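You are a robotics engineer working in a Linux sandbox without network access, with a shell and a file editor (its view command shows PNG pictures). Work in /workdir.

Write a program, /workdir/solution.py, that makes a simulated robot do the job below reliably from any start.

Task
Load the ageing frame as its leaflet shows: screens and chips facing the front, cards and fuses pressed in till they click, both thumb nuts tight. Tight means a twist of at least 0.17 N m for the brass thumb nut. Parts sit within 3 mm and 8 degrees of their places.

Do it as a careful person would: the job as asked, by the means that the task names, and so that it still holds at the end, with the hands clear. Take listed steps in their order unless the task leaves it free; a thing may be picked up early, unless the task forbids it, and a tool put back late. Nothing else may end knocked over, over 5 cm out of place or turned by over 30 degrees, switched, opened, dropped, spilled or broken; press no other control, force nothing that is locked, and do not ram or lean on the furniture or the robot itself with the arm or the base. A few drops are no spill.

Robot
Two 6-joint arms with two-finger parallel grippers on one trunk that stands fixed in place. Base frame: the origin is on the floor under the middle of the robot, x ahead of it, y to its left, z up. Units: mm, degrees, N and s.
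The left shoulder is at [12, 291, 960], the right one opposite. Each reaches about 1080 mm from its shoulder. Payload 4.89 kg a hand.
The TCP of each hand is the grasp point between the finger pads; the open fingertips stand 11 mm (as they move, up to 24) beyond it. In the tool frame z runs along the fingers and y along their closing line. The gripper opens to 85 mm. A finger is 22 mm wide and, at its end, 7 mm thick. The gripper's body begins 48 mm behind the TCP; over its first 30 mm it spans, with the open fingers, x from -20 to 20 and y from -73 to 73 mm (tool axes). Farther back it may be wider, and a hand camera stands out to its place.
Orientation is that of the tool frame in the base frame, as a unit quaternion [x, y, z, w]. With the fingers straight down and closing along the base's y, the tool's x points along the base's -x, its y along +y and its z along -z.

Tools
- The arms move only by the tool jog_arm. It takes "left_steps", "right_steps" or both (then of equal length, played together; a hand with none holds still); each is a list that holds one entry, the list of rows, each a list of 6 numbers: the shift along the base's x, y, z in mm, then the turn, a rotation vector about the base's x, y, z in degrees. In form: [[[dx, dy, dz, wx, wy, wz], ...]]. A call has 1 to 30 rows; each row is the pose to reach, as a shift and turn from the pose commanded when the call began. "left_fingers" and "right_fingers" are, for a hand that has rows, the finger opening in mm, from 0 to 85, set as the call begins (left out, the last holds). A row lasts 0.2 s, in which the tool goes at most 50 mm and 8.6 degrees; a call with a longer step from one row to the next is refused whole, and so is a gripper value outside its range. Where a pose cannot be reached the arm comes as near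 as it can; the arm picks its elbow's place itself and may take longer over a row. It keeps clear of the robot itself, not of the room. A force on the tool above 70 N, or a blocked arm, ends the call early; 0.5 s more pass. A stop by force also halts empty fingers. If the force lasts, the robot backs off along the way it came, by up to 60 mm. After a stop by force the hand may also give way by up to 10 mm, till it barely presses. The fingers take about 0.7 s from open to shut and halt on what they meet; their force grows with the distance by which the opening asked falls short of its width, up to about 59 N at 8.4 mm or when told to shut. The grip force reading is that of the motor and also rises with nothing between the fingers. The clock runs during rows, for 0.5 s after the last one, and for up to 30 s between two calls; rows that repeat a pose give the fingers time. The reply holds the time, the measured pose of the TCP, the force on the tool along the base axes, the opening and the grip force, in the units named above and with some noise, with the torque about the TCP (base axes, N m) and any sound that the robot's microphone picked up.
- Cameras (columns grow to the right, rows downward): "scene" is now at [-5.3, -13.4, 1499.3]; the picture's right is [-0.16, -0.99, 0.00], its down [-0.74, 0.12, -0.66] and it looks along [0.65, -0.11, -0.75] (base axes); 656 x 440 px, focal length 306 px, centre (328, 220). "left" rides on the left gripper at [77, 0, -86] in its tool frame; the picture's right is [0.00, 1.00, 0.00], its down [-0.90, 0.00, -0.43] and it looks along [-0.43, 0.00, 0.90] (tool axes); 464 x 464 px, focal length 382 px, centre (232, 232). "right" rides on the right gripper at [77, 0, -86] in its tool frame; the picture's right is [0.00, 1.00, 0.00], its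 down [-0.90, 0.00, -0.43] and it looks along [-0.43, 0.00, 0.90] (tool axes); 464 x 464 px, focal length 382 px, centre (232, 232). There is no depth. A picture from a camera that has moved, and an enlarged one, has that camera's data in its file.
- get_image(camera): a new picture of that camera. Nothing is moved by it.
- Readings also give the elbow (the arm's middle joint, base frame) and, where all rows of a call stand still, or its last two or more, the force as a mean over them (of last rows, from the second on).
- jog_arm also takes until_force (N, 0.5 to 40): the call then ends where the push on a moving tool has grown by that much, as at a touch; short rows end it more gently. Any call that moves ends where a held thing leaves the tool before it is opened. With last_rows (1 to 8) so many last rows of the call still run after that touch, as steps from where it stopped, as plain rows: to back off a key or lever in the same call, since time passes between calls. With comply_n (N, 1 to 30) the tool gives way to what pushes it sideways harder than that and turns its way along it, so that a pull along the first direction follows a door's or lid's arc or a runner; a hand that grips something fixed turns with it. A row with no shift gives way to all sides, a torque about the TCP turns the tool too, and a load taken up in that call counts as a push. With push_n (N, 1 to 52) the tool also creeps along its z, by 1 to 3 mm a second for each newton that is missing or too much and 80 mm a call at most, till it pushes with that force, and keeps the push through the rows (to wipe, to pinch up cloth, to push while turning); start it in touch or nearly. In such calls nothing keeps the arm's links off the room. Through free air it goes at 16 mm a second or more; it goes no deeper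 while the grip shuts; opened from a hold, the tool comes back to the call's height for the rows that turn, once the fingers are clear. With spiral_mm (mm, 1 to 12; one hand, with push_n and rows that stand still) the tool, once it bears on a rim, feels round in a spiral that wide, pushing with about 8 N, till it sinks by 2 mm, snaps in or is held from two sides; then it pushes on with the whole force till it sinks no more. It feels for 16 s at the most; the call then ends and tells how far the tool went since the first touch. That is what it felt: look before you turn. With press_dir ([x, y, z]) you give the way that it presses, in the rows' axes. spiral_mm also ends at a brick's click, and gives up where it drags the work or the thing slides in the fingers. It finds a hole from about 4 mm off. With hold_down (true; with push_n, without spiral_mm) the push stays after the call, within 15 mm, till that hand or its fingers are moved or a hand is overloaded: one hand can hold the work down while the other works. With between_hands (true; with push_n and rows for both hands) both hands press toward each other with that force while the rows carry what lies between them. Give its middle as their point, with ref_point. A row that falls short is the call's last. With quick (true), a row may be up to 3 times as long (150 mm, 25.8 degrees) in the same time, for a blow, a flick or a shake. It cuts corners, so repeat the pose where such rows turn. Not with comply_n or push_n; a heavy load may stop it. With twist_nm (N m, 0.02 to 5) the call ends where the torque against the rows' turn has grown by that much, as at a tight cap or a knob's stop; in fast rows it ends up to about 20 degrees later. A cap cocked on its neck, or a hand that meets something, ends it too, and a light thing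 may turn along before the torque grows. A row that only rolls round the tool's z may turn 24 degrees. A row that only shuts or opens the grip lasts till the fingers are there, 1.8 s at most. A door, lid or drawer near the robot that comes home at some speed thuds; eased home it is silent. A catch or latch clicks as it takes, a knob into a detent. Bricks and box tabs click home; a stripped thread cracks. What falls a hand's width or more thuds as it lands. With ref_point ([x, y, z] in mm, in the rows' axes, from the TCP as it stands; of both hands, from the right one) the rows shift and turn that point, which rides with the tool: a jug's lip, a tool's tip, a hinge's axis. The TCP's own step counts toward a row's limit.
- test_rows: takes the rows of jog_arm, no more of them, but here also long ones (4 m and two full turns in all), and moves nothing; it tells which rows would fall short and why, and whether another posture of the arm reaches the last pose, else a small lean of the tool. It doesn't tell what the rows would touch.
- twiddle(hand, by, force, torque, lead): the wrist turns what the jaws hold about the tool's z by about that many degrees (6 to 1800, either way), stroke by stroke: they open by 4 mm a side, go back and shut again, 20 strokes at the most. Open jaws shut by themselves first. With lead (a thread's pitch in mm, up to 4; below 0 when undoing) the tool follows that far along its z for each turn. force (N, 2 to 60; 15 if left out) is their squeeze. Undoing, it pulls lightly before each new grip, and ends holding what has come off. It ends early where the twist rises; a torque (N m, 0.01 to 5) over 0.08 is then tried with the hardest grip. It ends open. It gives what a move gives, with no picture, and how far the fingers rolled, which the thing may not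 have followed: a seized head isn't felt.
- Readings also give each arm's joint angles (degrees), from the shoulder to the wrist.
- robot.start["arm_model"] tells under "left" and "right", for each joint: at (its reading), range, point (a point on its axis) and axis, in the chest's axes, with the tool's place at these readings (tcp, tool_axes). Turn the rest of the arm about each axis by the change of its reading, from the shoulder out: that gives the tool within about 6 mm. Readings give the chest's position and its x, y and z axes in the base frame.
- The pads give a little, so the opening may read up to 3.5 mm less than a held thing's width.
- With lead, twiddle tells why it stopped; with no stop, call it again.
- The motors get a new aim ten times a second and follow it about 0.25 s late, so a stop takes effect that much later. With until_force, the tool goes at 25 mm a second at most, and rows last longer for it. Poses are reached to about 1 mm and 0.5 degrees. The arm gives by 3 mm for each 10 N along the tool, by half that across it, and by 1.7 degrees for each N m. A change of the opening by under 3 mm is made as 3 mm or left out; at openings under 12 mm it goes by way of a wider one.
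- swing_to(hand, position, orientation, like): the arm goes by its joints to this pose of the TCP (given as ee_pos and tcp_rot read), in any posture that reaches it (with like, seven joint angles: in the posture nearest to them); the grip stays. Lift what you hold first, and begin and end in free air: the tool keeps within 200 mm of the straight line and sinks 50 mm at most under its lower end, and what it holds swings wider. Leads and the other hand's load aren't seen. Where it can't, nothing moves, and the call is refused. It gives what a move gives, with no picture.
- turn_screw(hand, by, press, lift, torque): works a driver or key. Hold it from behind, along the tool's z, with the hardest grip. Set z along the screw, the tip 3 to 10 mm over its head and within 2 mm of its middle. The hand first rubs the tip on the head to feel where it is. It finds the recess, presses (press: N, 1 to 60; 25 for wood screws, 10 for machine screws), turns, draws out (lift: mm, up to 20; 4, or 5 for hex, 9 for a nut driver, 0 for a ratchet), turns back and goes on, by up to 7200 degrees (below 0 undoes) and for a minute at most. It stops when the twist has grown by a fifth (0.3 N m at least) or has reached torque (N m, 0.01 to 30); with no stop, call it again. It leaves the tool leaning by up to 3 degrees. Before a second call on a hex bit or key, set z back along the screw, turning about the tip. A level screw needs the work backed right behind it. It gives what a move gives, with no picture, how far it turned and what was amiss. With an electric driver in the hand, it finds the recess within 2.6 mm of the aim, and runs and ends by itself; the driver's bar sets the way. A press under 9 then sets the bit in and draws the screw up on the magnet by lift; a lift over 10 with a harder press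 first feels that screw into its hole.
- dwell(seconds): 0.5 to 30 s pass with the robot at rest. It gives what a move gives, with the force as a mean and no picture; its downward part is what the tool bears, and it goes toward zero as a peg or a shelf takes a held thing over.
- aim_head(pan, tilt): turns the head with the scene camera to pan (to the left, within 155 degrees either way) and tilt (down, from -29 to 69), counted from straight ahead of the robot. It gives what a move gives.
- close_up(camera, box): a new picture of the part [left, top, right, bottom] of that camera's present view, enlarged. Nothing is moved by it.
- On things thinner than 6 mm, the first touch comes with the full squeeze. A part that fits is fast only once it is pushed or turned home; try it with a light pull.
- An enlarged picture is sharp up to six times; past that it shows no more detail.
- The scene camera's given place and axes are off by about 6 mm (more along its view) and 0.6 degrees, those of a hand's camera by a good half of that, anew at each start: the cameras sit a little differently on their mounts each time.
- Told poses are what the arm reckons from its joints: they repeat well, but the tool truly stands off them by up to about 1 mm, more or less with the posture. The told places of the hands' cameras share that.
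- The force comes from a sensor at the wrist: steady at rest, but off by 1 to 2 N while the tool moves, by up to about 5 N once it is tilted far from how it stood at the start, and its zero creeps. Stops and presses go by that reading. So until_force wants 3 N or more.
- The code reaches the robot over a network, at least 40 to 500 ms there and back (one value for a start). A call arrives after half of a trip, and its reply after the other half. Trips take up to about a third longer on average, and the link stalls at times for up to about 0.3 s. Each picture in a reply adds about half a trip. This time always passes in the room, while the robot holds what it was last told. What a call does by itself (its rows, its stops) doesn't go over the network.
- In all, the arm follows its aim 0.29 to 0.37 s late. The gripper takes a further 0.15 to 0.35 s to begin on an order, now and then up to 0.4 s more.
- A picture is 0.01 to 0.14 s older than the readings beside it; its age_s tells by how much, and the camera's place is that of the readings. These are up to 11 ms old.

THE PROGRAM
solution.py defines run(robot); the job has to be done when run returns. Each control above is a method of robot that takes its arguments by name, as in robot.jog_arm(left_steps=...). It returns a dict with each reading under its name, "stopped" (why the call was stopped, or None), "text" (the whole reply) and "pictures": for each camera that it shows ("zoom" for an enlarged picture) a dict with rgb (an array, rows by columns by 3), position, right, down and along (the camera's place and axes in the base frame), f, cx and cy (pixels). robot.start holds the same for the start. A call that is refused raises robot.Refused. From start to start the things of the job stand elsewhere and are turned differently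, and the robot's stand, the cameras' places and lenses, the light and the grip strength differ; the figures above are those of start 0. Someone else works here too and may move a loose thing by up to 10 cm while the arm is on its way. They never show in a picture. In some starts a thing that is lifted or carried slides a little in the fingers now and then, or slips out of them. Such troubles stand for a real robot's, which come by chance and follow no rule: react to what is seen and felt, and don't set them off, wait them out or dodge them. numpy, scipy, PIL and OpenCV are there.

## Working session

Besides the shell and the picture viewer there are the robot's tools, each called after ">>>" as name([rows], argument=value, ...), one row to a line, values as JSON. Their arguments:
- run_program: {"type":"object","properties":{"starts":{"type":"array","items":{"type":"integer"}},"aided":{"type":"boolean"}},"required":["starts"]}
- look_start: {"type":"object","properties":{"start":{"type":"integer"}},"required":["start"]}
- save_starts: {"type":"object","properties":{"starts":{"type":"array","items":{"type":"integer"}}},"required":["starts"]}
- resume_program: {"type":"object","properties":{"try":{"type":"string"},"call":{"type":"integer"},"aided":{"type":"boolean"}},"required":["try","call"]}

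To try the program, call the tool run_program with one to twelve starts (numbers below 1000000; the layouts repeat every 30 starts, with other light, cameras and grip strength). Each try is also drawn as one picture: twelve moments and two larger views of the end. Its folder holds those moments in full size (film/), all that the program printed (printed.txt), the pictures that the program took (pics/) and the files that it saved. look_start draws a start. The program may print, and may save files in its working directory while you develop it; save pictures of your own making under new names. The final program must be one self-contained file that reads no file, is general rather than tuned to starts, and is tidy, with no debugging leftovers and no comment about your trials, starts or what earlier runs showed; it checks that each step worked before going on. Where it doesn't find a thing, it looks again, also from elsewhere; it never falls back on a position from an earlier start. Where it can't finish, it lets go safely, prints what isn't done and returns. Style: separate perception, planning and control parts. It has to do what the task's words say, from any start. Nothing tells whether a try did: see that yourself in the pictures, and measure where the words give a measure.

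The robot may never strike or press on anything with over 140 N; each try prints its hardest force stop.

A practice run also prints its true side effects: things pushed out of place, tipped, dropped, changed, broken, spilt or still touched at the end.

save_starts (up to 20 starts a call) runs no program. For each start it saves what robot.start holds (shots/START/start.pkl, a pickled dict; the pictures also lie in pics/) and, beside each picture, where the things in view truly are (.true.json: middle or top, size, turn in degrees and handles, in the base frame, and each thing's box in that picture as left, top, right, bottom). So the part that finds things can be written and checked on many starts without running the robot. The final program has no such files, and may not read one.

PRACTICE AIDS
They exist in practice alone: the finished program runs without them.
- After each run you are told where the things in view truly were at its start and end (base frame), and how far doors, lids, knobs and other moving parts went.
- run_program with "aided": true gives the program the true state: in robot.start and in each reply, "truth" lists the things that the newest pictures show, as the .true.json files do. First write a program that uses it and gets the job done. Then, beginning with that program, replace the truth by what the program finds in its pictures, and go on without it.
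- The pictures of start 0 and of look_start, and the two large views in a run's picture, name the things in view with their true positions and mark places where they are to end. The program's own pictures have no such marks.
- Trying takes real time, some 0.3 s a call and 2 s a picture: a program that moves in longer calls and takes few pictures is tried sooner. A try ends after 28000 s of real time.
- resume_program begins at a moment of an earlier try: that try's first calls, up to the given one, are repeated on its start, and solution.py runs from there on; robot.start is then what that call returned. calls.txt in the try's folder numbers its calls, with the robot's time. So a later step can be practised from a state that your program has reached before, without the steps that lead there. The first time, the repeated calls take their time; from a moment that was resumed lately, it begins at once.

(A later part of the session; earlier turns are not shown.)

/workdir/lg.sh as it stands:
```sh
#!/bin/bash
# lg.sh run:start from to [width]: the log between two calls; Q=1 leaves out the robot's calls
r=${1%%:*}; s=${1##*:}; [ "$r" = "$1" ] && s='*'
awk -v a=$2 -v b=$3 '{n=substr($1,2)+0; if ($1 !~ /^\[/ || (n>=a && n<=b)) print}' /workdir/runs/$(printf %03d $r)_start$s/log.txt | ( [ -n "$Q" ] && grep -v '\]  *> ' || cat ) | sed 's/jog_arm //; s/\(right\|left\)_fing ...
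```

```bash
cd /workdir; Q=1 ./lg.sh 18:0 0 900 150 | grep -v 'as taken\|facing\|found' | head -150
```

```text
[4 6s] frame [ 677.13 -169.28 768. ] -45 0.83
[12 25s] calibrated right [ 683.35 -185.06 768.65] -45.04 [-0.95 -0.76 0.65 -0.04 2.21 1.24 2.78 0.44 0.06 0.1 ] 0.96
[17 42s] feel top True -0.65
[18 44s] calibrated right [ 683.33 -184.96 768.02] -45.16 [-0.08 0.06 0.02 -0.12 2.42 1.14 3.3 0.46 0.03 0.2 ] 0.96
[23 48s] leaflet [ 14. 226. -28.] -48.16 0.54
[23 48s] rack candidate [ 162.84 -165.49 -28. ] 0.10 0.04 0.04
[23 48s] rack candidate [ 203.18 -139.56 -28. ] 0.15 0.24 0.02
[23 48s] rack candidate [-212.63 -138. -28. ] 0.09 0.06 0
[23 48s] rack candidate [ 162.61 -137.34 -28. ] 0.09 0.11 0.04
[23 48s] rack candidate [-430. -124. -28.] 0.14 0 0
[23 48s] rack candidate [-170. -94. -28.] 0.09 0 0
[23 48s] rack candidate [-212.69 -86.64 -28. ] 0.10 0.77 0
[23 48s] rack candidate [199.02 -87.12 -28. ] 0.22 0.41 0.04
[23 48s] rack candidate [-264.53 -86.67 -28. ] 0.13 0.64 0
[23 48s] rack candidate [-190. -54. -28.] 0.11 0 0
[23 48s] rack candidate [-422.39 -28. -28. ] 0.13 0.21 0
[23 48s] rack candidate [-264.62 -28. -28. ] 0.08 0.32 0
[23 48s] rack candidate [198.74 -22.01 -28. ] 0.09 0.17 0.04
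[23 48s] rack candidate [-188. -16. -28.] 0.10 0 0
[23 48s] rack candidate [-430.74 6. -28. ] 0.10 0 0
[23 48s] rack candidate [-264.66 3.54 -28. ] 0.12 0.29 0
[23 48s] rack candidate [198.69 5.01 -28. ] 0.10 0.13 0.02
[23 48s] rack candidate [-238. 18. -28.] 0.11 0 0
[23 48s] rack candidate [-188. 20. -28.] 0.12 0 0
[23 48s] rack candidate [196.68 42.83 -28. ] 0.09 0.05 0.02
[23 48s] rack candidate [-178. 56. -28.] 0.11 0 0
[23 48s] rack candidate [197.06 72. -28. ] 0.12 0 0
[23 48s] rack candidate [196.62 130. -28. ] 0.09 0 0
[23 48s] rack candidate [-176.48 144. -28. ] 0.09 0 0
[27 63s] rack [200.39 -86.87 -28. ] [ 1.36 0.25 -0.03] 0.67
[27 63s] MOVE pattern card seat right ((0, 0, 39), 0, 0, 4.50) 0.38 from [210.24 85.03 -23.99 1.24 0.01 0.3 ]
[29 68s] inspect blue pattern card 0 [213.05 87.64 -23.97 2.22 0.07 -0.27] moved [ 3.83 -0.15 0.02 0.73 -0.65 -0.56] 1 160
[31 73s] settle [ 0.01 -0.57 0.39 0.07 -0.14 0.01]
[32 74s] settle [-0.29 0.53 -0.11 0.02 0.01 -0.14]
[33 76s] settle [ 0.21 0.03 -0.21 -0.26 0.25 0.01]
[36 82s] take -0.01 8.10 [ 0. -0.08 -0.01] [ 0.36 -0.01 -0.12]
[40 88s] in hand [-0.17 0.16 -0.07 0.05 -0.03 0.09] 0.81 138
[40 88s] frame as seen [ 0.05 -0.22 0.01] 0.72 81
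[41 90s] settle [-0.13 -0.02 0.03 -0.13 -0.18 -0.03]
[41 90s] above [-87.82 63.14 14.97 -0.04 0.21 0.04]
[43 95s] contact [-87.82 63.28 1.17 -0.04 0.21 0.04]
[44 96s] push 12 [-87.89 62.73 0.27 -0.1 0.06 -0.07]
[45 98s] eased [-87.93 62.83 0.27 0.01 0.11 -0.07]
[49 104s] seated [-88.59 62.31 0.84 -0.84 0.76 -0.07] 0.93 ()
[49 104s] MOVE driver card 1 seat right ((0, 0, 39), 0, 0, 4.50) 0.35 from [210.5 118.72 -23.99 0.97 0.01 0.19]
[51 107s] inspect green driver card 0 [213.16 122.14 -23.95 2.97 0.03 0.04] moved [ 4.3 0.53 0.04 1.43 -1.4 -0.15] 1 160
[53 112s] settle [-0.06 0.31 -0.05 -0.03 -0.07 -0.05]
[54 113s] settle [ 0.24 0.01 -0.15 0.12 -0.01 -0.04]
[57 119s] take 0.61 8.10 [-0.24 0.36 0.53] [-0.09 0.07 0.05]
[61 126s] in hand [-0.11 0.42 -0.1 -0.06 0.03 0.26] 0.90 144
[61 126s] frame as seen [ 0.17 0.02 -0.01] 0.93 162
[62 128s] settle [-0.11 -0.01 0.05 0.08 0.14 0.01]
[62 128s] above [-31.41 63.46 14.95 0.05 -0.15 -0.02]
[64 131s] contact [-31.34 63.53 6.25 0.05 -0.15 -0.02]
[65 133s] push 12 [-31.16 63.52 5.66 -0.03 -0.56 -0.13]
[66 135s] push 25 [-31.47 63.37 0.25 -0.04 0.06 -0.02]
[67 136s] eased [-31.41 63.37 0.25 0.11 -0. -0.02]
[71 142s] seated [-31.84 63.36 0.45 0.06 -0.14 0.28] 0.97 (([-31.49 63.29 21.98], (768, 812), -45, 0))
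[71 142s] MOVE driver card 2 seat right ((0, 0, 39), 0, 0, 4.50) 0.36 from [210.58 51.26 -23.99 1.28 0.01 0.03]
[73 145s] inspect green driver card 0 [212.87 54.5 -23.95 3.14 0.04 -0.02] moved [ 3.91 0.66 0.04 1.33 -1.3 -0.05] 0.99 162
[75 150s] settle [ 0.21 -0.47 0.24 0.22 0.12 0.26]
[76 152s] settle [ 0.01 0.23 0.24 -0.22 -0.06 -0.11]
[79 158s] take 0.21 8.10 [0.58 0.11 0.12] [ 0.01 -0.16 0.1 ]
[83 165s] in hand [-0.27 0.3 -0.13 0.17 -0.13 0.19] 0.84 135
[83 165s] frame as seen [ 0.07 0.36 -0.01] 0.98 166
[84 167s] settle [-0.18 -0.06 -0.09 -0.06 -0.26 0.2 ]
[84 167s] above [12.14 63.71 15.09 -0.14 0.22 -0.21]
[86 171s] contact [12.57 63.43 1.59 -0.14 0.22 -0.21]
[87 173s] push 12 [12.57 63.85 1.19 -0.14 0.22 -0.21]
[88 174s] push 25 [11.96 63.47 0.29 -0.09 0.12 -0.21]
[89 176s] eased [11.96 63.47 0.29 -0.09 0.12 -0.21]
[93 181s] seated [12.38 63.52 0.19 0.23 -0.02 -0.06] 0.99 (([12.35 63.41 21.98], (768, 812), -45, 0))
[93 181s] MOVE driver card 3 seat right ((0, 0, 39), 0, 0, 4.50) 0.36 from [210.48 152.81 -23.99 1.27 0.02 0.24]
[95 185s] inspect green driver card 0 [213.09 156.43 -23.95 2.87 0.03 0.06] moved [ 4.41 0.7 0.04 1.14 -1.13 -0.18] 0.98 180
[97 190s] settle [-0.29 0.04 -0.84 -0.14 -0.12 0.08]
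[100 196s] take 0.10 8.10 [0.09 0.32 0.22] [ 0.13 -0.22 -0.09]
[104 203s] in hand [-0.04 0.18 0.05 0.19 -0.01 0.12] 0.88 137
[104 203s] frame as seen [-0.04 0.35 -0. ] 1 160
[105 205s] settle [ 0.03 -0.41 -0.31 0.13 0.22 -0.11]
[106 207s] settle [-0.07 -0.01 0.19 0.1 -0.14 -0.01]
[106 207s] above [56.19 63.54 14.81 -0.17 0.02 0. ]
[108 211s] contact [56.26 63.61 1.01 -0.17 0.02 0. ]
[109 213s] push 12 [56.57 63.3 -0.09 -0.12 -0.08 0. ]
[110 214s] eased [56.57 63.3 -0.09 -0.12 -0.08 0. ]
[114 220s] seated [56.36 63.78 0.41 0.17 -0.14 0.18] 0.98 ()
[114 220s] MOVE driver card 4 seat right ((0, 0, 39), 0, 0, 4.50) 0.37 from [211.15 17.69 -23.98 1.64 0.02 0.23]
[116 223s] inspect green driver card 0 [213.21 20.49 -23.94 3.32 0.03 0.06] moved [ 3.43 0.51 0.04 1.2 -1.17 -0.17] 1 162
[118 228s] settle [-0.36 -0.17 0.44 0.04 0.13 -0.17]
[119 229s] settle [ 0.54 0.23 -0.76 0.01 -0.23 -0.03]
[120 231s] settle [-0.66 -0.17 0.54 -0.03 0.28 -0.02]
[123 236s] take -0.09 8.10 [ 0.13 -0.19 -0.1 ] [0.22 0.17 0.03]
[127 242s] in hand [-0.03 0.12 0.07 0.26 -0.05 0.11] 0.90 134
[127 242s] frame as seen [ 0.07 0.55 -0. ] 0.84 123
[128 245s] settle [-0.16 0.04 0.09 0.03 -0.12 0.13]
[128 245s] above [100.35 63.83 14.91 -0.11 0.06 -0.14]
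[130 249s] contact [100. 63.9 1.21 -0.11 0.06 -0.14]
[131 251s] push 12 [100.32 63.45 0.11 -0.07 -0.04 -0.14]
[132 253s] eased [100.32 63.45 0.11 -0.07 -0.04 -0.14]
[136 258s] seated [99.96 64.12 -0.02 0.14 0.34 0.05] 0.97 (([101.45 63.66 21.98], (768, 812), -45, 0))
[136 258s] MOVE fuse 1 seat right ((0, 0, 14), 0, 0, 4) 0.24 from [199.94 -36.66 -23.3 0. 0. 0.51]
[138 261s] inspect fuse 0 [200.76 -35.88 -23.3 0. 0. -0.26] moved [ 1.13 -0.03 -0. -0. 0. -0.77] 1 145
[140 266s] settle [-0.24 -0. 0.02 0.27 -0.24 -0.03]
[143 272s] take -0.32 5.20 [ 0.09 -0.25 -0.71] [-0.36 0.03 0.03]
[147 278s] in hand [-0.12 0. -0.08 -0. -0.02 -0. ] 1 19
[147 278s] frame as seen [-0.01 0.05 -0. ] 0.76 42
[148 280s] settle [-0.14 -0. 0.02 0.08 0.2 -0.13]
[148 280s] above [-31.6 23.39 14.98 0.09 -0.2 0.13]
[150 282s] contact [-31.46 22.83 8.08 0.09 -0.2 0.13]
[151 284s] push 12 [-31.29 22.91 6.18 -0.02 -0.24 0.13]
[152 286s] eased [-31.29 22.91 6.18 -0.02 -0.24 0.13]
[155 287s] in hand [ 0.01 0. 0. -0. -0. 0. ] 1 18
[155 287s] frame as seen [ 0.01 0.05 -0. ] 0.76 41
[156 290s] settle [-0.02 -0.62 -0.47 0.16 -0.2 -0.02]
[157 291s] settle [-0.52 0.28 0.93 -0.16 -0.07 -0.13]
[158 292s] settle [ 0.38 -0.02 0.03 -0.01 -0.01 -0.13]
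[158 292s] above [-32.08 22.99 14.97 0. 0.01 0.13]
[160 296s] contact [-32.15 22.78 7.57 0. 0.01 0.13]
[161 297s] push 12 [-32.08 22.99 6.47 0. 0.01 0.13]
[162 299s] eased [-32.08 22.99 6.47 0. 0.01 0.13]
[165 300s] in hand [-0.05 -0. -0.04 0. -0.01 -0. ] 1 18
[165 300s] frame as seen [ 0.01 -0.01 -0. ] 0.69 42
[166 303s] settle [-0.15 -0.15 -0.01 0.04 0.11 0.02]
[166 303s] above [-30.84 23.44 15.01 0.04 -0.11 -0.02]
[168 306s] contact [-30.69 23.02 7.41 0.04 -0.11 -0.02]
[169 307s] push 12 [-30.62 22.95 6.21 0.04 -0.11 -0.02]
[170 309s] eased [-30.55 22.88 6.21 0.04 -0.11 -0.02]
[173 311s] in hand [ 0.03 0. 0.02 -0. 0. 0. ] 0.94 18
[173 311s] frame as seen [ 0. -0.02 0. ] 0.60 42
[174 313s] settle [ 0.2 -0.29 0. 0.06 -0.15 0.02]
[175 314s] settle [-0.3 0.21 -0.2 -0.06 0.15 0.23]
[176 316s] settle [-0.2 -0.19 0. -0.19 -0.17 -0.13]
[176 316s] above [-32.84 23.49 15. 0.02 0.26 0.13]
[178 319s] contact [-32.77 23.56 6. 0.02 0.26 0.13]
[179 321s] push 12 [-32.74 22.94 6.1 -0.09 0.21 0.13]
[180 322s] push 25 [-32.69 23.07 5.9 0.02 0.26 0.13]
[181 324s] push 50 [-31.64 23.08 0.8 0.04 -0.11 0.13]
[182 325s] eased [-31.57 23.01 0.8 0.04 -0.11 0.13]
[187 332s] seated [-31.98 23.49 1.04 -0.02 -0.13 -0.07] 1 (([-31.38 23.7 10.98], (769, 789), -45, 0))
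[189 345s] inspect fuse 0 [ 157.68 -149.09 -25.21 18.53 -118.09 -115.04] moved [ 1.03 0.14 0.19 -0.67 1.64 -1.87] 1 146
[191 349s] inspect fuse 1 [ 157.67 -149.07 -24.85 19.19 -119.87 -113.52] moved [ 0. 0.02 0.55 -2.24 2.15 0.1 ] 1 275
[191 349s] MOVE fuse 2 (rest, [ 50.81 -35.81 2.6 84.92 35.18 35.18]) right ((0, -1.80, 13), -90, -90, 3) 15.89 from [ 157.67 -149.09 -25.4 19.68 -116.
[193 362s] inspect fuse 2 [ 157.37 -149.24 -24.92 21.69 -120.39 -115.56] moved [-0.32 0.11 0.48 -3.11 -0.37 -0.36] 1 395
[195 367s] settle [-0.23 0.35 -0.28 -0.06 0.1 -0.32]
[196 368s] settle [-0.33 -0.35 0.02 0.02 -0.26 0.1 ]
[197 370s] settle [0.07 0.35 0.02 0.1 0.06 0.1 ]
[200 376s] take -0.82 18.70 [-0.57 0.09 -0.32] [-0.1 -0.06 -0.1 ]
[204 384s] in hand [ 0.22 0. 0.16 -0.01 0.06 0.01] 0.94 54
[204 384s] frame as seen [0. 0. 0.] 0 0
[205 387s] settle [ 0.04 -0.37 0.36 0.24 0.41 0.26]
[206 388s] settle [-0.26 0.63 -0.24 -0.17 -0.31 -0.14]
```

```bash
cd /workdir && Q=1 ./lg.sh 18:0 206 900 150 | grep -v 'as taken\|facing\|found\|settle' | head -150
```

```text
[207 390s] above [ 50.41 -35.45 15.28 85.09 35.22 35.13]
[209 394s] contact [ 50.48 -35.38 2.48 85.09 35.22 35.13]
[211 397s] MOVE fuse 2 seat right ((0, -1.80, 14.50), -90, -35, 3) 9.48 from [ 50.48 -35.38 2.6 84.93 35.16 35.16]
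[213 401s] inspect fuse 0 [ 50.37 -34.08 2.64 85.11 35.19 34.89] moved [ 0.85 1. 0.04 0.21 0.12 -0.17] 1 135
[220 415s] take -0.40 18.70 [ 0.01 0.02 -0.32] [ 0.05 0.09 -0.08]
[224 423s] in hand [-0.59 0. -0.48 0. -0.51 -0.01] 1 92
[224 423s] frame as seen [-0.03 0.85 -0. ] 0.58 112
[225 425s] above [ 12.08 23.17 15.47 -0.16 -0.2 179.98]
[227 428s] contact [ 12.15 23.66 6.97 -0.16 -0.2 179.98]
[228 430s] push 12 [ 12.1 23.73 5.39 0.42 1.14 -179.86]
[229 432s] push 25 [ 12.49 23.69 2.39 0.76 1.98 -179.88]
[230 433s] eased [ 12.42 23.64 1.57 -0.51 -0.62 179.91]
[234 439s] seated [ 12.41 23.04 2. -0.58 0.5 179.97] 1 (([13.17 23.11 10.98], (770, 789), 135, 1))
[236 448s] inspect fuse 0 [ 274.43 -136.83 -25.39 47.31 -95.61 -95.15] moved [ 4.97 -25.93 0.01 -0.6 -0.19 -178.32] 1 141
[238 454s] inspect fuse 1 [ 274.55 -136.81 -25.5 46.44 -96.06 -94.27] moved [ 0.1 -0.08 -0.1 -0.56 1.36 -0.02] 1 255
[238 454s] MOVE fuse 3 seat right ((0, -1.80, 14.50), -90, -35, 3) 9.57 from [ 274.55 -136.81 -25.4 47.64 -95.49 -95.49]
[240 460s] inspect fuse 2 [ 274.51 -136.97 -25.28 45.92 -94.14 -94.61] moved [-0.15 -0.09 0.12 0.91 1.9 0.74] 1 415
[247 475s] take -1 18.70 [ 0.58 -0.57 -0.73] [-0.34 -0.18 -0.01]
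[251 483s] in hand [ 0.14 0. 0.09 -0.03 0.09 0.04] 1 90
[251 483s] frame as seen [-0.22 1.04 -0.01] 0.50 94
[252 485s] above [ 56.15 22.83 15.41 0.03 -0.24 -179.76]
[254 488s] contact [ 56.46 23.31 7.44 0.09 -0.08 -179.77]
[255 490s] push 12 [ 56.61 23.2 6.08 0.09 0.97 -179.79]
[256 491s] push 25 [ 56.61 23.34 1.93 0.42 1.63 -179.7 ]
[257 493s] eased [ 56.55 23.32 1.85 0.24 0.42 -179.91]
[261 498s] seated [ 56.14 23.2 1.82 0.72 0.41 179.95] 1 (([57.71 23.94 10.98], (770, 789), 135, 1))
[263 506s] inspect fuse 0 [190.65 -77.69 -21.25 90.68 4.22 2.15] moved [ 17.52 19.7 0.15 0.8 -2.16 175.4 ] 1 134
[265 510s] inspect fuse 1 [190.58 -77.76 -21.16 91.29 2.97 2.89] moved [-0.1 -0.01 0.24 1. -0.87 -0.33] 1 255
[265 510s] MOVE fuse 4 (rest, [ 50.81 -35.81 2.6 84.92 35.18 35.18]) right ((0, -1.80, 13), -90, -60, 3) 21.48 from [190.58 -77.76 -21.4 89.97 2.92 2.
[267 520s] inspect fuse 2 [190.77 -77.46 -21.56 91.67 3.29 2.89] moved [ 0.35 0.07 -0.16 1.41 -0.98 0.2 ] 1 443
[274 534s] take -0.40 18.70 [-0.26 -0.29 -0.27] [-0.04 -0.18 -0.1 ]
[278 540s] in hand [-0.26 -0. -0.17 -0.01 -0.24 0.01] 1 82
[278 540s] frame as seen [0. 0. 0.] 0 0
[281 544s] above [ 51. -36.03 15.22 84.89 35.9 35.12]
[283 548s] contact [ 51.14 -36.03 2.62 84.89 35.9 35.12]
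[285 553s] MOVE fuse 4 seat right ((0, -1.80, 14.50), -90, -35, 3) 9.49 from [ 51.14 -36.03 2.6 84.83 35.5 35.5 ]
[287 556s] inspect fuse 0 [ 51.09 -34.68 2.62 84.92 35.56 35.19] moved [ 0.92 0.99 0.02 0.14 0.2 -0.17] 1 135
[292 567s] take -0.40 18.70 [ 0.28 -0.29 0.07] [-0.18 -0.2 -0.09]
[296 575s] in hand [-0.47 0. -0.39 0. -0.42 -0.01] 1 92
[296 575s] frame as seen [-0.2 0.99 -0.01] 0.59 115
[299 580s] above [ 99.93 22.86 14.8 0.03 -0.35 179.75]
[301 584s] contact [100.2 23.8 7.52 -0.19 -0.87 179.75]
[302 585s] push 12 [ 100.47 23.66 6.08 0.21 1.11 -179.98]
[303 587s] push 25 [100.44 23.77 4.68 -0.56 -1.95 179.98]
[304 588s] push 50 [ 100.87 24.64 1.15 0.87 3.91 -179.73]
[305 590s] eased [100.69 24.36 0.96 -0.38 -0.61 179.94]
[309 596s] seated [ 100.24 23.37 1.56 -0.36 -0.31 -179.99] 1 (([101.56 24.06 10.98], (769, 789), 135, 0))
[309 596s] MOVE clamp bar seat right ((0, 0, 1), 0, 0, 5) 1.99 from [-10.45 127.62 -28.01 -0.01 0.03 -0.52]
[311 601s] inspect clamp bar 0 [-12.23 128.26 -28. -0.01 0.03 -0.5 ] moved [-0.81 1.72 0.01 0. 0. 0.02] 1 106
[316 612s] take -0.42 16.10 [-0.21 0.15 -0.42] [-0.14 -0.03 -0.14]
[320 618s] in hand [-1.59 0.24 0.49 0.05 0.32 -0.2 ] 1 109
[323 622s] above [ 0.21 64. 68.71 -0.28 -0.05 0.18]
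[325 629s] contact [ 0.33 63.71 44.4 -0.31 0.31 0.18]
[327 629s] in hand [-0.07 0.14 0.07 0.03 -0.04 0.04] 0.99 106
[327 629s] lies at [ 0.67 0.1 -0.16 -0.05 0.43 0.14]
[331 637s] seated [ 0.08 64.4 43.42 -0.08 0.36 -0. ] 1 (([ 1.04 64.8 48.98], (813, 821), -45, 0))
[331 637s] MOVE thumb nut 1 seat right ((0, 0, 4.50), 0, 0, 5) 0.07 from [ 47.86 -155.09 -28. 0. -0. 45.07]
[333 641s] inspect thumb nut 0 [ 47.77 -155. -27.99 -0. -0. 44.75] moved [-0. 0.14 0.01 -0. 0. -0.31] 0.96 160
[340 654s] take 0.55 23.70 [ 0.29 -0.43 0.45] [-0.34 0.23 0.06]
[344 661s] in hand [-0.07 0.09 -0.13 -0. -0.02 -0. ] 0.99 130
[347 666s] above [-133.06 63.74 70.64 -0.1 -0.06 45.27]
[349 670s] contact [-132.2 63.03 59.04 -0.32 -0.15 45.27]
[350 735s] twiddle None [-132.63 62.66 57.64 0.04 0.12 -84.94]
[351 799s] twiddle None [-132.72 62.98 56.94 0.15 -0.79 -84.68]
[352 833s] twiddle the twist at the wrist rose to the torque asked for [-133.37 61.94 57.04 -0.76 -0.34 47.79]
[356 840s] seated [-132.79 62.77 53.96 -0.15 0.14 45.04] 0.97 ()
[356 840s] MOVE thumb nut 2 seat right ((0, 0, 4.50), 0, 0, 5) 0.03 from [ 103.45 -134.34 -28. -0. -0. 45.06]
[358 844s] inspect thumb nut 0 [ 103.52 -133.74 -27.98 0. 0. 45.56] moved [0.48 0.37 0.02 0. 0. 0.5 ] 0.96 161
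[365 857s] take 0.04 22.40 [-0.2 0.02 0.14] [0.11 0.23 0.05]
[369 863s] in hand [-0.38 0.07 -0.29 -0.01 -0.11 0. ] 0.80 121
[372 868s] above [133.33 63.54 70.42 -0.06 -0.14 44.81]
[374 872s] contact [133.71 64. 59.22 0.05 -0.1 44.81]
[375 937s] twiddle None [ 133.22 62.89 56.11 -0.28 0.35 -105.52]
[376 1000s] twiddle None [ 133.13 62.83 53.72 0.08 -0.51 -105.77]
[377 1035s] twiddle the twist at the wrist rose to the torque asked for [133.79 63.82 53.41 -0.31 -0.12 32.41]
[381 1041s] seated [133.24 64. 53.37 -0.15 0.14 44.98] 0.78 ()
[381 1041s] MOVE cradle 1 seat right ((0, 0, 9), 0, 0, 4) 0.26 from [-270.98 251.89 -28. 0.01 -0.01 135.15]
[383 1047s] inspect cradle 0 [-271.51 251.57 -28.02 0. 0. 135.15] moved [-0.6 0.15 -0.02 -0. 0.01 0. ] 1 160
[390 1060s] take -0.90 20 [-0.45 0.25 -0.9 ] [-0.41 0.08 0.16]
[395 1070s] in hand [ 0.01 0.07 0.14 -0.01 -0.34 0.17] 0.99 142
[397 1074s] above [ 67.73 -21.08 16.35 -0.01 0.1 0.06]
[399 1078s] contact [ 68.34 -20.78 0.05 0.03 -0.01 0.06]
[401 1078s] in hand [-0.19 -0.03 0.07 -0. -0.23 -0.03] 0.99 142
[401 1078s] lies at [ 0.53 -0.26 -0.02 -0.14 -0.19 0.09]
[405 1085s] seated [ 68.62 -20.51 -1.14 -0.05 -0.39 0.28] 0.99 (([ 68.44 -20.58 25.98], (768, 820), -45, 0))
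[405 1085s] MOVE cradle 2 seat right ((0, 0, 9), 0, 0, 4) 0.34 from [-229.47 170.54 -28. 0. 0.01 -1.89]
[407 1089s] inspect cradle 0 [-229.37 170.2 -28.02 -0.01 0.02 -1.82] moved [-0.18 -0.3 -0.02 0. 0.02 0.07] 1 166
[414 1103s] take -0.20 20 [ 0.15 -0.32 -0.3 ] [-0.08 -0.19 -0.21]
[418 1110s] in hand [-0.04 0.07 -0.12 -0.07 0.25 0.06] 0.98 147
[419 1112s] above [-68.2 -21.15 16.1 0.08 0.32 -0.19]
[421 1117s] contact [-67.56 -20.65 -0.1 0.08 0.32 -0.19]
[423 1117s] in hand [-0.07 -0.04 -0.07 -0.1 0.11 -0.01] 0.99 147
[423 1117s] lies at [ 0.57 -0.13 -0.02 0.43 0.17 -0.18]
[427 1124s] seated [-67.5 -20.42 -1.13 -0.02 -0.3 0.07] 0.99 (([-67.32 -20.95 25.98], (768, 820), -45, 0))
[427 1124s] MOVE cradle 3 seat right ((0, 0, 9), 0, 0, 4) 0.31 from [-256.64 85.51 -28.01 0.01 0.01 -2.02]
[429 1127s] inspect cradle 0 [-256.77 84.88 -28.01 -0.01 0. -1.96] moved [-0.54 -0.35 -0. -0.02 0.01 0.06] 1 168
[436 1141s] take 0.29 20 [0.87 0.04 0.29] [0.25 0.27 0.19]
[440 1149s] in hand [-0.22 0.17 0.11 0.07 -0.35 0.18] 0.98 146
[442 1152s] above [ 68.01 -69.12 15.98 -0.18 -0.12 -0.16]
[444 1157s] contact [ 68.34 -69.09 -0.12 -0.14 -0.23 -0.16]
[446 1157s] in hand [-0.15 0.13 0.07 0.09 -0.12 0.09] 0.98 145
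[446 1157s] lies at [ 0.37 -0.34 -0.19 -0.4 -0.09 -0.25]
[450 1164s] seated [ 68.16 -68.75 -0.65 0.12 -0.55 0.07] 0.99 (([ 68.57 -68.66 25.98], (768, 820), -45, 0))
[450 1164s] MOVE cradle 4 seat right ((0, 0, 9), 180, 0, 4) 0.38 from [ -76.77 -159.13 -28. 0. -0.03 -155.55]
[452 1167s] inspect cradle 0 [ -77.05 -159.35 -28.02 -0.01 -0.03 -155.34] moved [-0.35 0.05 -0.02 0. 0.01 0.21] 1 173
[459 1180s] take -0.10 20 [ 0.26 -0.4 -0.1 ] [-0.15 -0.3 0.1 ]
[463 1189s] in hand [-0.03 -0.23 -0.13 0.04 -0.31 0.33] 1 123
[465 1193s] above [-67.93 -69.31 16.11 -0.14 0.16 0.16]
[467 1197s] contact [-68.01 -69.4 0.41 -0.34 0.33 0.16]
[469 1197s] in hand [-0.06 -0.2 -0.04 0.08 -0.04 -0.02] 1 122
[469 1197s] lies at [-0.19 -0.08 0.44 0.07 0.45 0.18]
[473 1204s] seated [-68.85 -69.1 -1.35 0.1 0.4 0.45] 1 (([-67.19 -69.03 25.98], (768, 820), -45, 0))
[473 1204s] MOVE display 1 seat right ((2, 0, 38), 0, 0, 5.50) 0.39 from [-238.6 -137.14 -23.97 1.16 0.02 0.07]
[475 1211s] inspect display 0 [-238.45 -138.59 -23.99 0.61 0. 0.16] moved [-0.92 -1.13 -0.02 -0.4 0.38 0.09] 0.87 142
[482 1224s] take -0.32 2.10 [ 0.44 0.48 -0.42] [-0.35 0.02 -0.03]
[486 1231s] in hand [ 0.05 0.07 0.07 0.17 -0.1 0.09] 0.97 118
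[489 1236s] above [ 59.58 -21.1 48.04 -0.07 -0.03 0.03]
[491 1241s] contact [ 60.08 -20.95 13.53 -0.13 -0.18 0.03]
[492 1244s] deeper [ 60.15 -20.96 6.04 -0.07 -0.03 0.03]
[494 1244s] in hand [ 0.01 0.22 0.04 0.14 -0.11 0.19] 0.98 90
[494 1244s] lies at [ 0.27 -0.01 -0.01 -0.24 0.05 -0.16]
[499 1253s] seated [ 59.58 -20.93 4.98 1.07 0.32 0.01] 1 ()
[499 1253s] MOVE display 2 seat right ((2, 0, 38), 0, 0, 5.50) 0.46 from [-237.89 -102.72 -23.94 1.64 -0.01 0.03]
[501 1256s] inspect display 0 [-238.61 -104.67 -23.98 0.66 -0.02 0.17] moved [-1.89 -0.86 -0.04 -0.7 0.69 0.14] 0.86 143
[508 1270s] take -0.13 2.10 [ 0.12 0.56 -0.23] [ 0.01 0.08 -0.19]
[512 1276s] in hand [ 0.01 0.44 -0.11 0.05 0.03 0.23] 0.95 125
[515 1281s] above [-76.03 -21.21 47.62 0.15 -0.06 -0.1 ]
[517 1288s] contact [-75.85 -20.97 6.23 0.1 0.05 -0.1 ]
[519 1288s] in hand [ 0.08 -0.02 -0.03 -0.03 -0.03 -0.04] 0.99 93
[519 1288s] lies at [ 0.09 -0.05 0.26 0.11 -0.08 -0.06]
[523 1295s] seated [-75.25 -19.79 5.53 -1.3 -0.6 0.16] 0.92 ()
[523 1295s] MOVE display 3 seat right ((2, 0, 38), 0, 0, 5.50) 0.48 from [-238.31 -68.25 -23.92 2.19 0. 0.04]
[525 1298s] inspect display 0 [-238.4 -70.68 -23.98 0.57 -0.03 0.14] moved [-1.78 -1.65 -0.06 -1.17 1.12 0.1 ] 0.89 143
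[530 1309s] take -0.14 2.10 [ 0.39 0.54 -0.14] [-0.12 0.15 -0.16]
[534 1315s] in hand [ 0.02 0.34 0.01 0.15 -0.05 0.27] 0.97 115
[537 1320s] above [ 59.9 -68.38 48.1 0.19 -0.13 -0.4 ]
[539 1327s] contact [ 60.54 -68.73 6. 0.19 -0.13 -0.4 ]
[541 1327s] in hand [-0.01 0.14 0.04 0.11 -0.09 0.11] 0.98 90
[541 1327s] lies at [ 0.67 -0.18 -0.04 -0.1 -0.21 -0.52]
[545 1334s] seated [ 60.62 -67.77 5.21 0.28 -0.1 0.13] 0.88 ()
[545 1334s] MOVE display 4 seat right ((2, 0, 38), 0, 0, 5.50) 0.55 from [-238.24 -33.86 -23.88 2.71 -0. 0.02]
[547 1337s] inspect display 0 [-238.61 -36.56 -23.97 0.72 -0.04 0.13] moved [-2.17 -1.65 -0.09 -1.43 1.39 0.11] 0.89 143
[552 1348s] take -0.24 2.10 [ 0.22 0.44 -0.24] [-0.4 -0.17 0. ]
[556 1354s] in hand [ 0.03 0.46 -0.14 0.02 0.16 0.3 ] 0.91 118
[559 1359s] above [-76.19 -69.27 48.46 -0.27 0.01 0.08]
[561 1364s] contact [-76.09 -69.51 14.06 -0.23 -0.1 0.08]
[563 1384s] spiral [-73.68 -67.51 6.17 0.3 0.12 -0.28]
[565 1384s] in hand [ 0.03 -0.06 -0.03 0.01 -0.05 -0.09] 0.98 93
[565 1384s] lies at [ 2.64 -0.65 0.2 0.26 -0.15 -0.19]
[568 1388s] in hand [ 0.07 0.08 -0.12 -0.15 0.11 -0.03] 0.87 119
```

```bash
cd /workdir && Q=1 ./lg.sh 18:4 0 900 150 | grep -v 'as taken\|facing\|settle\|rack cand' | sed -n '1,12p;/MOVE fuse 1/,/MOVE clamp/p;/MOVE cradle 1/,$p' | grep -v 'above\|eased\|frame as'
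```

```text
[4 6s] frame [ 610.25 -191.5 768. ] -45 0.78
[12 23s] calibrated right [ 613.41 -185.6 768.89] -44.88 [ 1.06 -1.1 0.89 0.12 2.24 1.35 -4.05 0.17 0.22 -0.12] 0.97
[17 39s] feel top True -1.49
[18 41s] calibrated right [ 613.42 -185.34 767.43] -45.15 [-0.18 0.19 0.03 -0.26 2.51 1.15 -2.82 0.24 0.19 0.12] 0.97
[23 45s] leaflet [ 6. 208. -28.] -48.15 0.54
[23 45s] found blue pattern card [212.39 84.68 15.05] -44.94 1.02 score 0.92 0.56
[23 45s] found green driver card [212.32 153.02 15.05] -45.02 1.27 score 0.89 0.62
[23 45s] found green driver card [212.2 118.92 15.05] -45 1.61 score 0.84 0.66
[23 45s] found green driver card [212.3 50.59 15.05] -45.14 1.30 score 0.85 0.62
[23 45s] found green driver card [212.04 16.42 15.05] -45.11 1.31 score 0.82 0.64
[23 45s] found clamp bar [ 10.26 167.42 -24. ] -45.59 0.01 score 0.89 1
[23 45s] found thumb nut [ 41.78 -139.75 -19. ] -0.23 0 score 0.90 0.72
[154 267s] MOVE fuse 1 seat right ((0, 0, 14), 0, 0, 4) 0.23 from [ 200.3 -105.5 -23.3 0. 0. 0.37]
[156 270s] inspect fuse 0 [ 200.64 -104.34 -23.31 -0. -0. -0.23] moved [ 1.06 0.57 -0. -0. 0. -0.6 ] 1 145
[163 283s] take 0.28 5.30 [ 0.48 -0.15 0.18] [-0.04 -0.11 -0.02]
[167 289s] in hand [-0.06 0. -0.05 0. -0.01 -0. ] 1 20
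[172 297s] contact [-31.94 22.97 7.04 0.11 -0.08 0.22]
[173 298s] push 12 [-31.8 22.97 6.14 0.11 -0.08 0.22]
[177 302s] in hand [ 0.06 0. 0.04 -0. 0.01 0. ] 1 20
[180 306s] contact [-31.58 22.83 7.3 -0.15 -0.05 0.12]
[181 308s] push 12 [-31.36 23.08 5.6 -0.19 0.05 0.12]
[182 310s] push 25 [-31.06 22.98 5. -0.25 -0.1 0.12]
[183 311s] push 50 [-31.24 23.14 -0.6 -0.11 -0.16 0.12]
[189 320s] seated [-31.3 23.21 0.63 0.61 -0.08 0.21] 1 (([-31. 23.2 11.57], (769, 788), -45, 0))
[189 320s] MOVE fuse 2 seat right ((0, 0, 14), 0, 0, 4) 0.23 from [200.27 -71.4 -23.3 0. 0. 0.6 ]
[191 323s] inspect fuse 0 [200.51 -70.29 -23.31 -0. -0. -0.31] moved [ 0.96 0.61 -0. -0. 0. -0.91] 1 145
[196 334s] take -0.42 5.30 [-0.19 -0.03 -0.53] [ 0.06 -0.15 -0.08]
[200 339s] in hand [-0.05 -0. -0.04 -0. -0.01 0. ] 1 20
[204 346s] contact [12.39 23.25 7.14 0.02 0.09 -0.03]
[205 347s] push 12 [12.31 23.18 5.94 0.02 0.09 -0.03]
[206 349s] push 25 [12.53 23.25 4.44 0.02 0.09 -0.03]
[207 350s] push 50 [12.83 23.24 0.64 0.26 -0.18 -0.03]
[213 359s] seated [12.91 23.43 0.52 0.64 -0.16 0.2 ] 1 (([12.84 23.31 11.57], (769, 788), -45, 0))
[213 359s] MOVE fuse 3 seat right ((0, 0, 14), 0, 0, 4) 0.23 from [200.34 -37.22 -23.3 0. 0. 0.48]
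[215 362s] inspect fuse 0 [200.62 -36.31 -23.31 -0. -0. -0.3 ] moved [ 0.84 0.45 -0. -0. 0. -0.78] 1 145
[220 373s] take 0.18 5.30 [-0.24 0.01 0.08] [0.09 0.21 0.16]
[224 378s] in hand [-0.01 -0. -0.02 -0. -0.01 0. ] 1 20
[227 383s] contact [56. 23.11 7.01 -0.17 0.01 0.12]
[228 384s] push 12 [56.36 23.32 6.11 -0.17 0.01 0.12]
[232 388s] in hand [ 0.02 0. 0.01 -0. -0. 0. ] 1 20
[235 393s] contact [55.98 23.07 7.2 0.13 -0.11 -0.04]
[236 394s] push 12 [56.42 23.11 5.7 0.07 -0.26 -0.04]
[237 396s] push 25 [56.63 23.32 5.3 0.07 -0.26 -0.04]
[238 397s] push 50 [56.94 23.46 0.01 0.31 -0.54 -0.03]
[244 406s] seated [56.63 23.29 0.83 0.03 -0.23 -0.03] 1 (([56.68 23.42 11.57], (769, 788), -45, 0))
[246 411s] inspect fuse 0 [ 191.42 -172.25 -25.27 13.72 120.75 119.86] moved [-0.18 1.35 0.13 -0.33 0.28 -1.73] 0.80 143
[248 416s] inspect fuse 1 [ 191.31 -172.32 -20.66 14.68 130.76 116.44] moved [-0.13 0.03 4.74 -1.16 7.5 3.25] 0.90 316
[248 416s] MOVE fuse 4 (rest, [ 50.81 -35.81 2.6 84.92 35.18 35.18]) right ((0, -1.80, 13), -90, -75, 3) 19.40 from [ 191.31 -172.32 -20.66 14.68 130.
[250 421s] inspect fuse 2 [ 191.43 -172.39 -20.44 15.17 131.79 116.48] moved [ 0.04 -0.14 0.22 0.35 0.84 0.36] 0.91 395
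[257 435s] take -1.96 18.90 [ 0.43 0.14 -1.83] [-0.12 -0.16 0.05]
[261 442s] in hand [ 0.34 0. 0.29 -0. 0.26 0.01] 1 57
[266 450s] contact [ 50.67 -35.79 6.59 84.69 35.39 34.95]
[270 458s] inspect fuse 0 [ 48.44 -35.31 6.47 84.38 35.91 34. ] moved [-1.23 1.92 -0.12 0.02 0.98 -0.24] 0.95 118
[272 462s] inspect fuse 1 [ 50.46 -35.54 2.04 84.13 36.02 34.09] moved [ 1.26 -1.6 -4.43 -0.19 0.1 0.16] 0.94 231
[272 462s] MOVE fuse 4 seat right ((0, -1.80, 14.50), -90, -35, 3) 9.49 from [ 50.46 -35.54 2.6 84.94 35.13 35.13]
[274 468s] inspect fuse 2 [ 50.28 -35.53 2.6 84.37 36.57 33.61] moved [-0.13 0.14 0. 0.2 1.91 0.02] 0.97 390
[281 482s] take -0.91 18.90 [ 0.93 -0.41 0.1 ] [-0.12 -0.27 0.04]
[285 490s] in hand [ 0.03 0. -0.05 0. -0.04 -0.01] 1 98
[288 494s] contact [100.53 24.84 8.37 0.16 0.27 179.99]
[289 496s] push 12 [ 100.93 24.93 6.08 0.05 0.69 -179.96]
[290 497s] push 25 [ 100.93 24.98 5.58 0.47 1.99 -179.78]
[291 499s] push 50 [ 100.45 25.14 0.22 0.56 3.42 -179.53]
[296 506s] seated [100.44 23.2 1.61 0.29 0.5 179.97] 1 (([100.52 23.53 11.57], (770, 789), 135, 1))
[296 506s] MOVE clamp bar seat right ((0, 0, 1), 0, 0, 5) 0.30 from [ 10.26 167.42 -28. -0.01 0. -0.45]
[365 952s] MOVE cradle 1 seat right ((0, 0, 9), 0, 0, 4) 0.23 from [-279.49 206.32 -28. 0. -0.01 43.22]
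[367 956s] inspect cradle 0 [-278.06 204.48 -28.01 0.02 -0.01 43.33] moved [-0.29 -2.31 -0.01 0.01 -0.01 0.11] 0.96 183
[374 970s] take 0.58 20.10 [ 0.54 -0.32 0.48] [-0.01 -0.25 0.32]
[378 978s] in hand [-0.15 0.05 0.12 0.02 -0.34 0.12] 0.99 134
[383 987s] contact [ 68.92 -21.11 0.27 0.15 -0.39 -0.1 ]
[385 987s] in hand [-0.18 0.06 0.11 0.04 -0.33 0.09] 0.99 133
[385 987s] lies at [ 0.78 -0.85 0.16 -0.43 -0.58 -0.2 ]
[389 993s] seated [ 69.47 -20.78 -0.94 0.05 -0.45 -0.08] 0.99 (([ 68.82 -21.1 26.57], (768, 820), -45, 0))
[389 993s] MOVE cradle 2 seat right ((0, 0, 9), 0, 0, 4) 0.31 from [-236.65 87.15 -28. 0. -0.01 15.57]
[391 998s] inspect cradle 0 [-235.14 86.23 -28.01 -0.01 -0.02 15.62] moved [ 0.41 -1.72 -0.01 -0.01 0. 0.05] 0.99 165
[398 1010s] take 0.28 20.10 [-0.17 0.08 0.28] [-0.07 0.13 -0.27]
[402 1017s] in hand [-0.03 -0.11 0.08 -0.01 -0.2 -0.1 ] 0.96 137
[407 1027s] contact [-67.57 -20.97 -0.09 0.06 -0.18 -0.04]
[409 1027s] in hand [ 0. 0.27 0.09 0.03 -0.21 0.36] 0.97 137
[409 1027s] lies at [ 0.53 -0.12 -0.18 -0.26 -0.29 -0.4 ]
[413 1033s] seated [-67.19 -20.67 -1.14 0.09 -0.52 -0.19] 0.99 (([-67.66 -20.74 26.57], (768, 820), -45, 0))
[413 1033s] MOVE cradle 3 seat right ((-25, 0, 9), 180, 0, 4) 1.60 from [-310.35 -36.46 -28. 0.01 0.01 -87.53]
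[415 1038s] inspect cradle 0 [-308.66 -36.59 -27.98 0.02 0.03 -87.57] moved [ 1.11 -1.29 0.01 0.02 -0.01 -0.04] 1 184
[422 1050s] take -0.56 20.10 [ 0.51 0.58 -0.56] [ 0.15 -0.09 -0.11]
[426 1058s] in hand [-0.31 -0.02 0.11 -0.08 -0.1 -0.03] 0.99 132
[431 1067s] contact [ 67.78 -68.59 0. 0.12 0.03 0.15]
[433 1067s] in hand [ 0.05 -0.06 0.07 -0.08 0.15 -0.1 ] 0.99 131
[433 1067s] lies at [ 0.26 0.46 -0. -0.06 -0.11 0.26]
[437 1074s] seated [ 67.84 -68.27 -0.77 0.15 0.76 0.03] 1 (([ 68.23 -68.47 26.57], (768, 820), -45, 0))
[442 1084s] STOPPED no part for cradle 4 was found within reach
```

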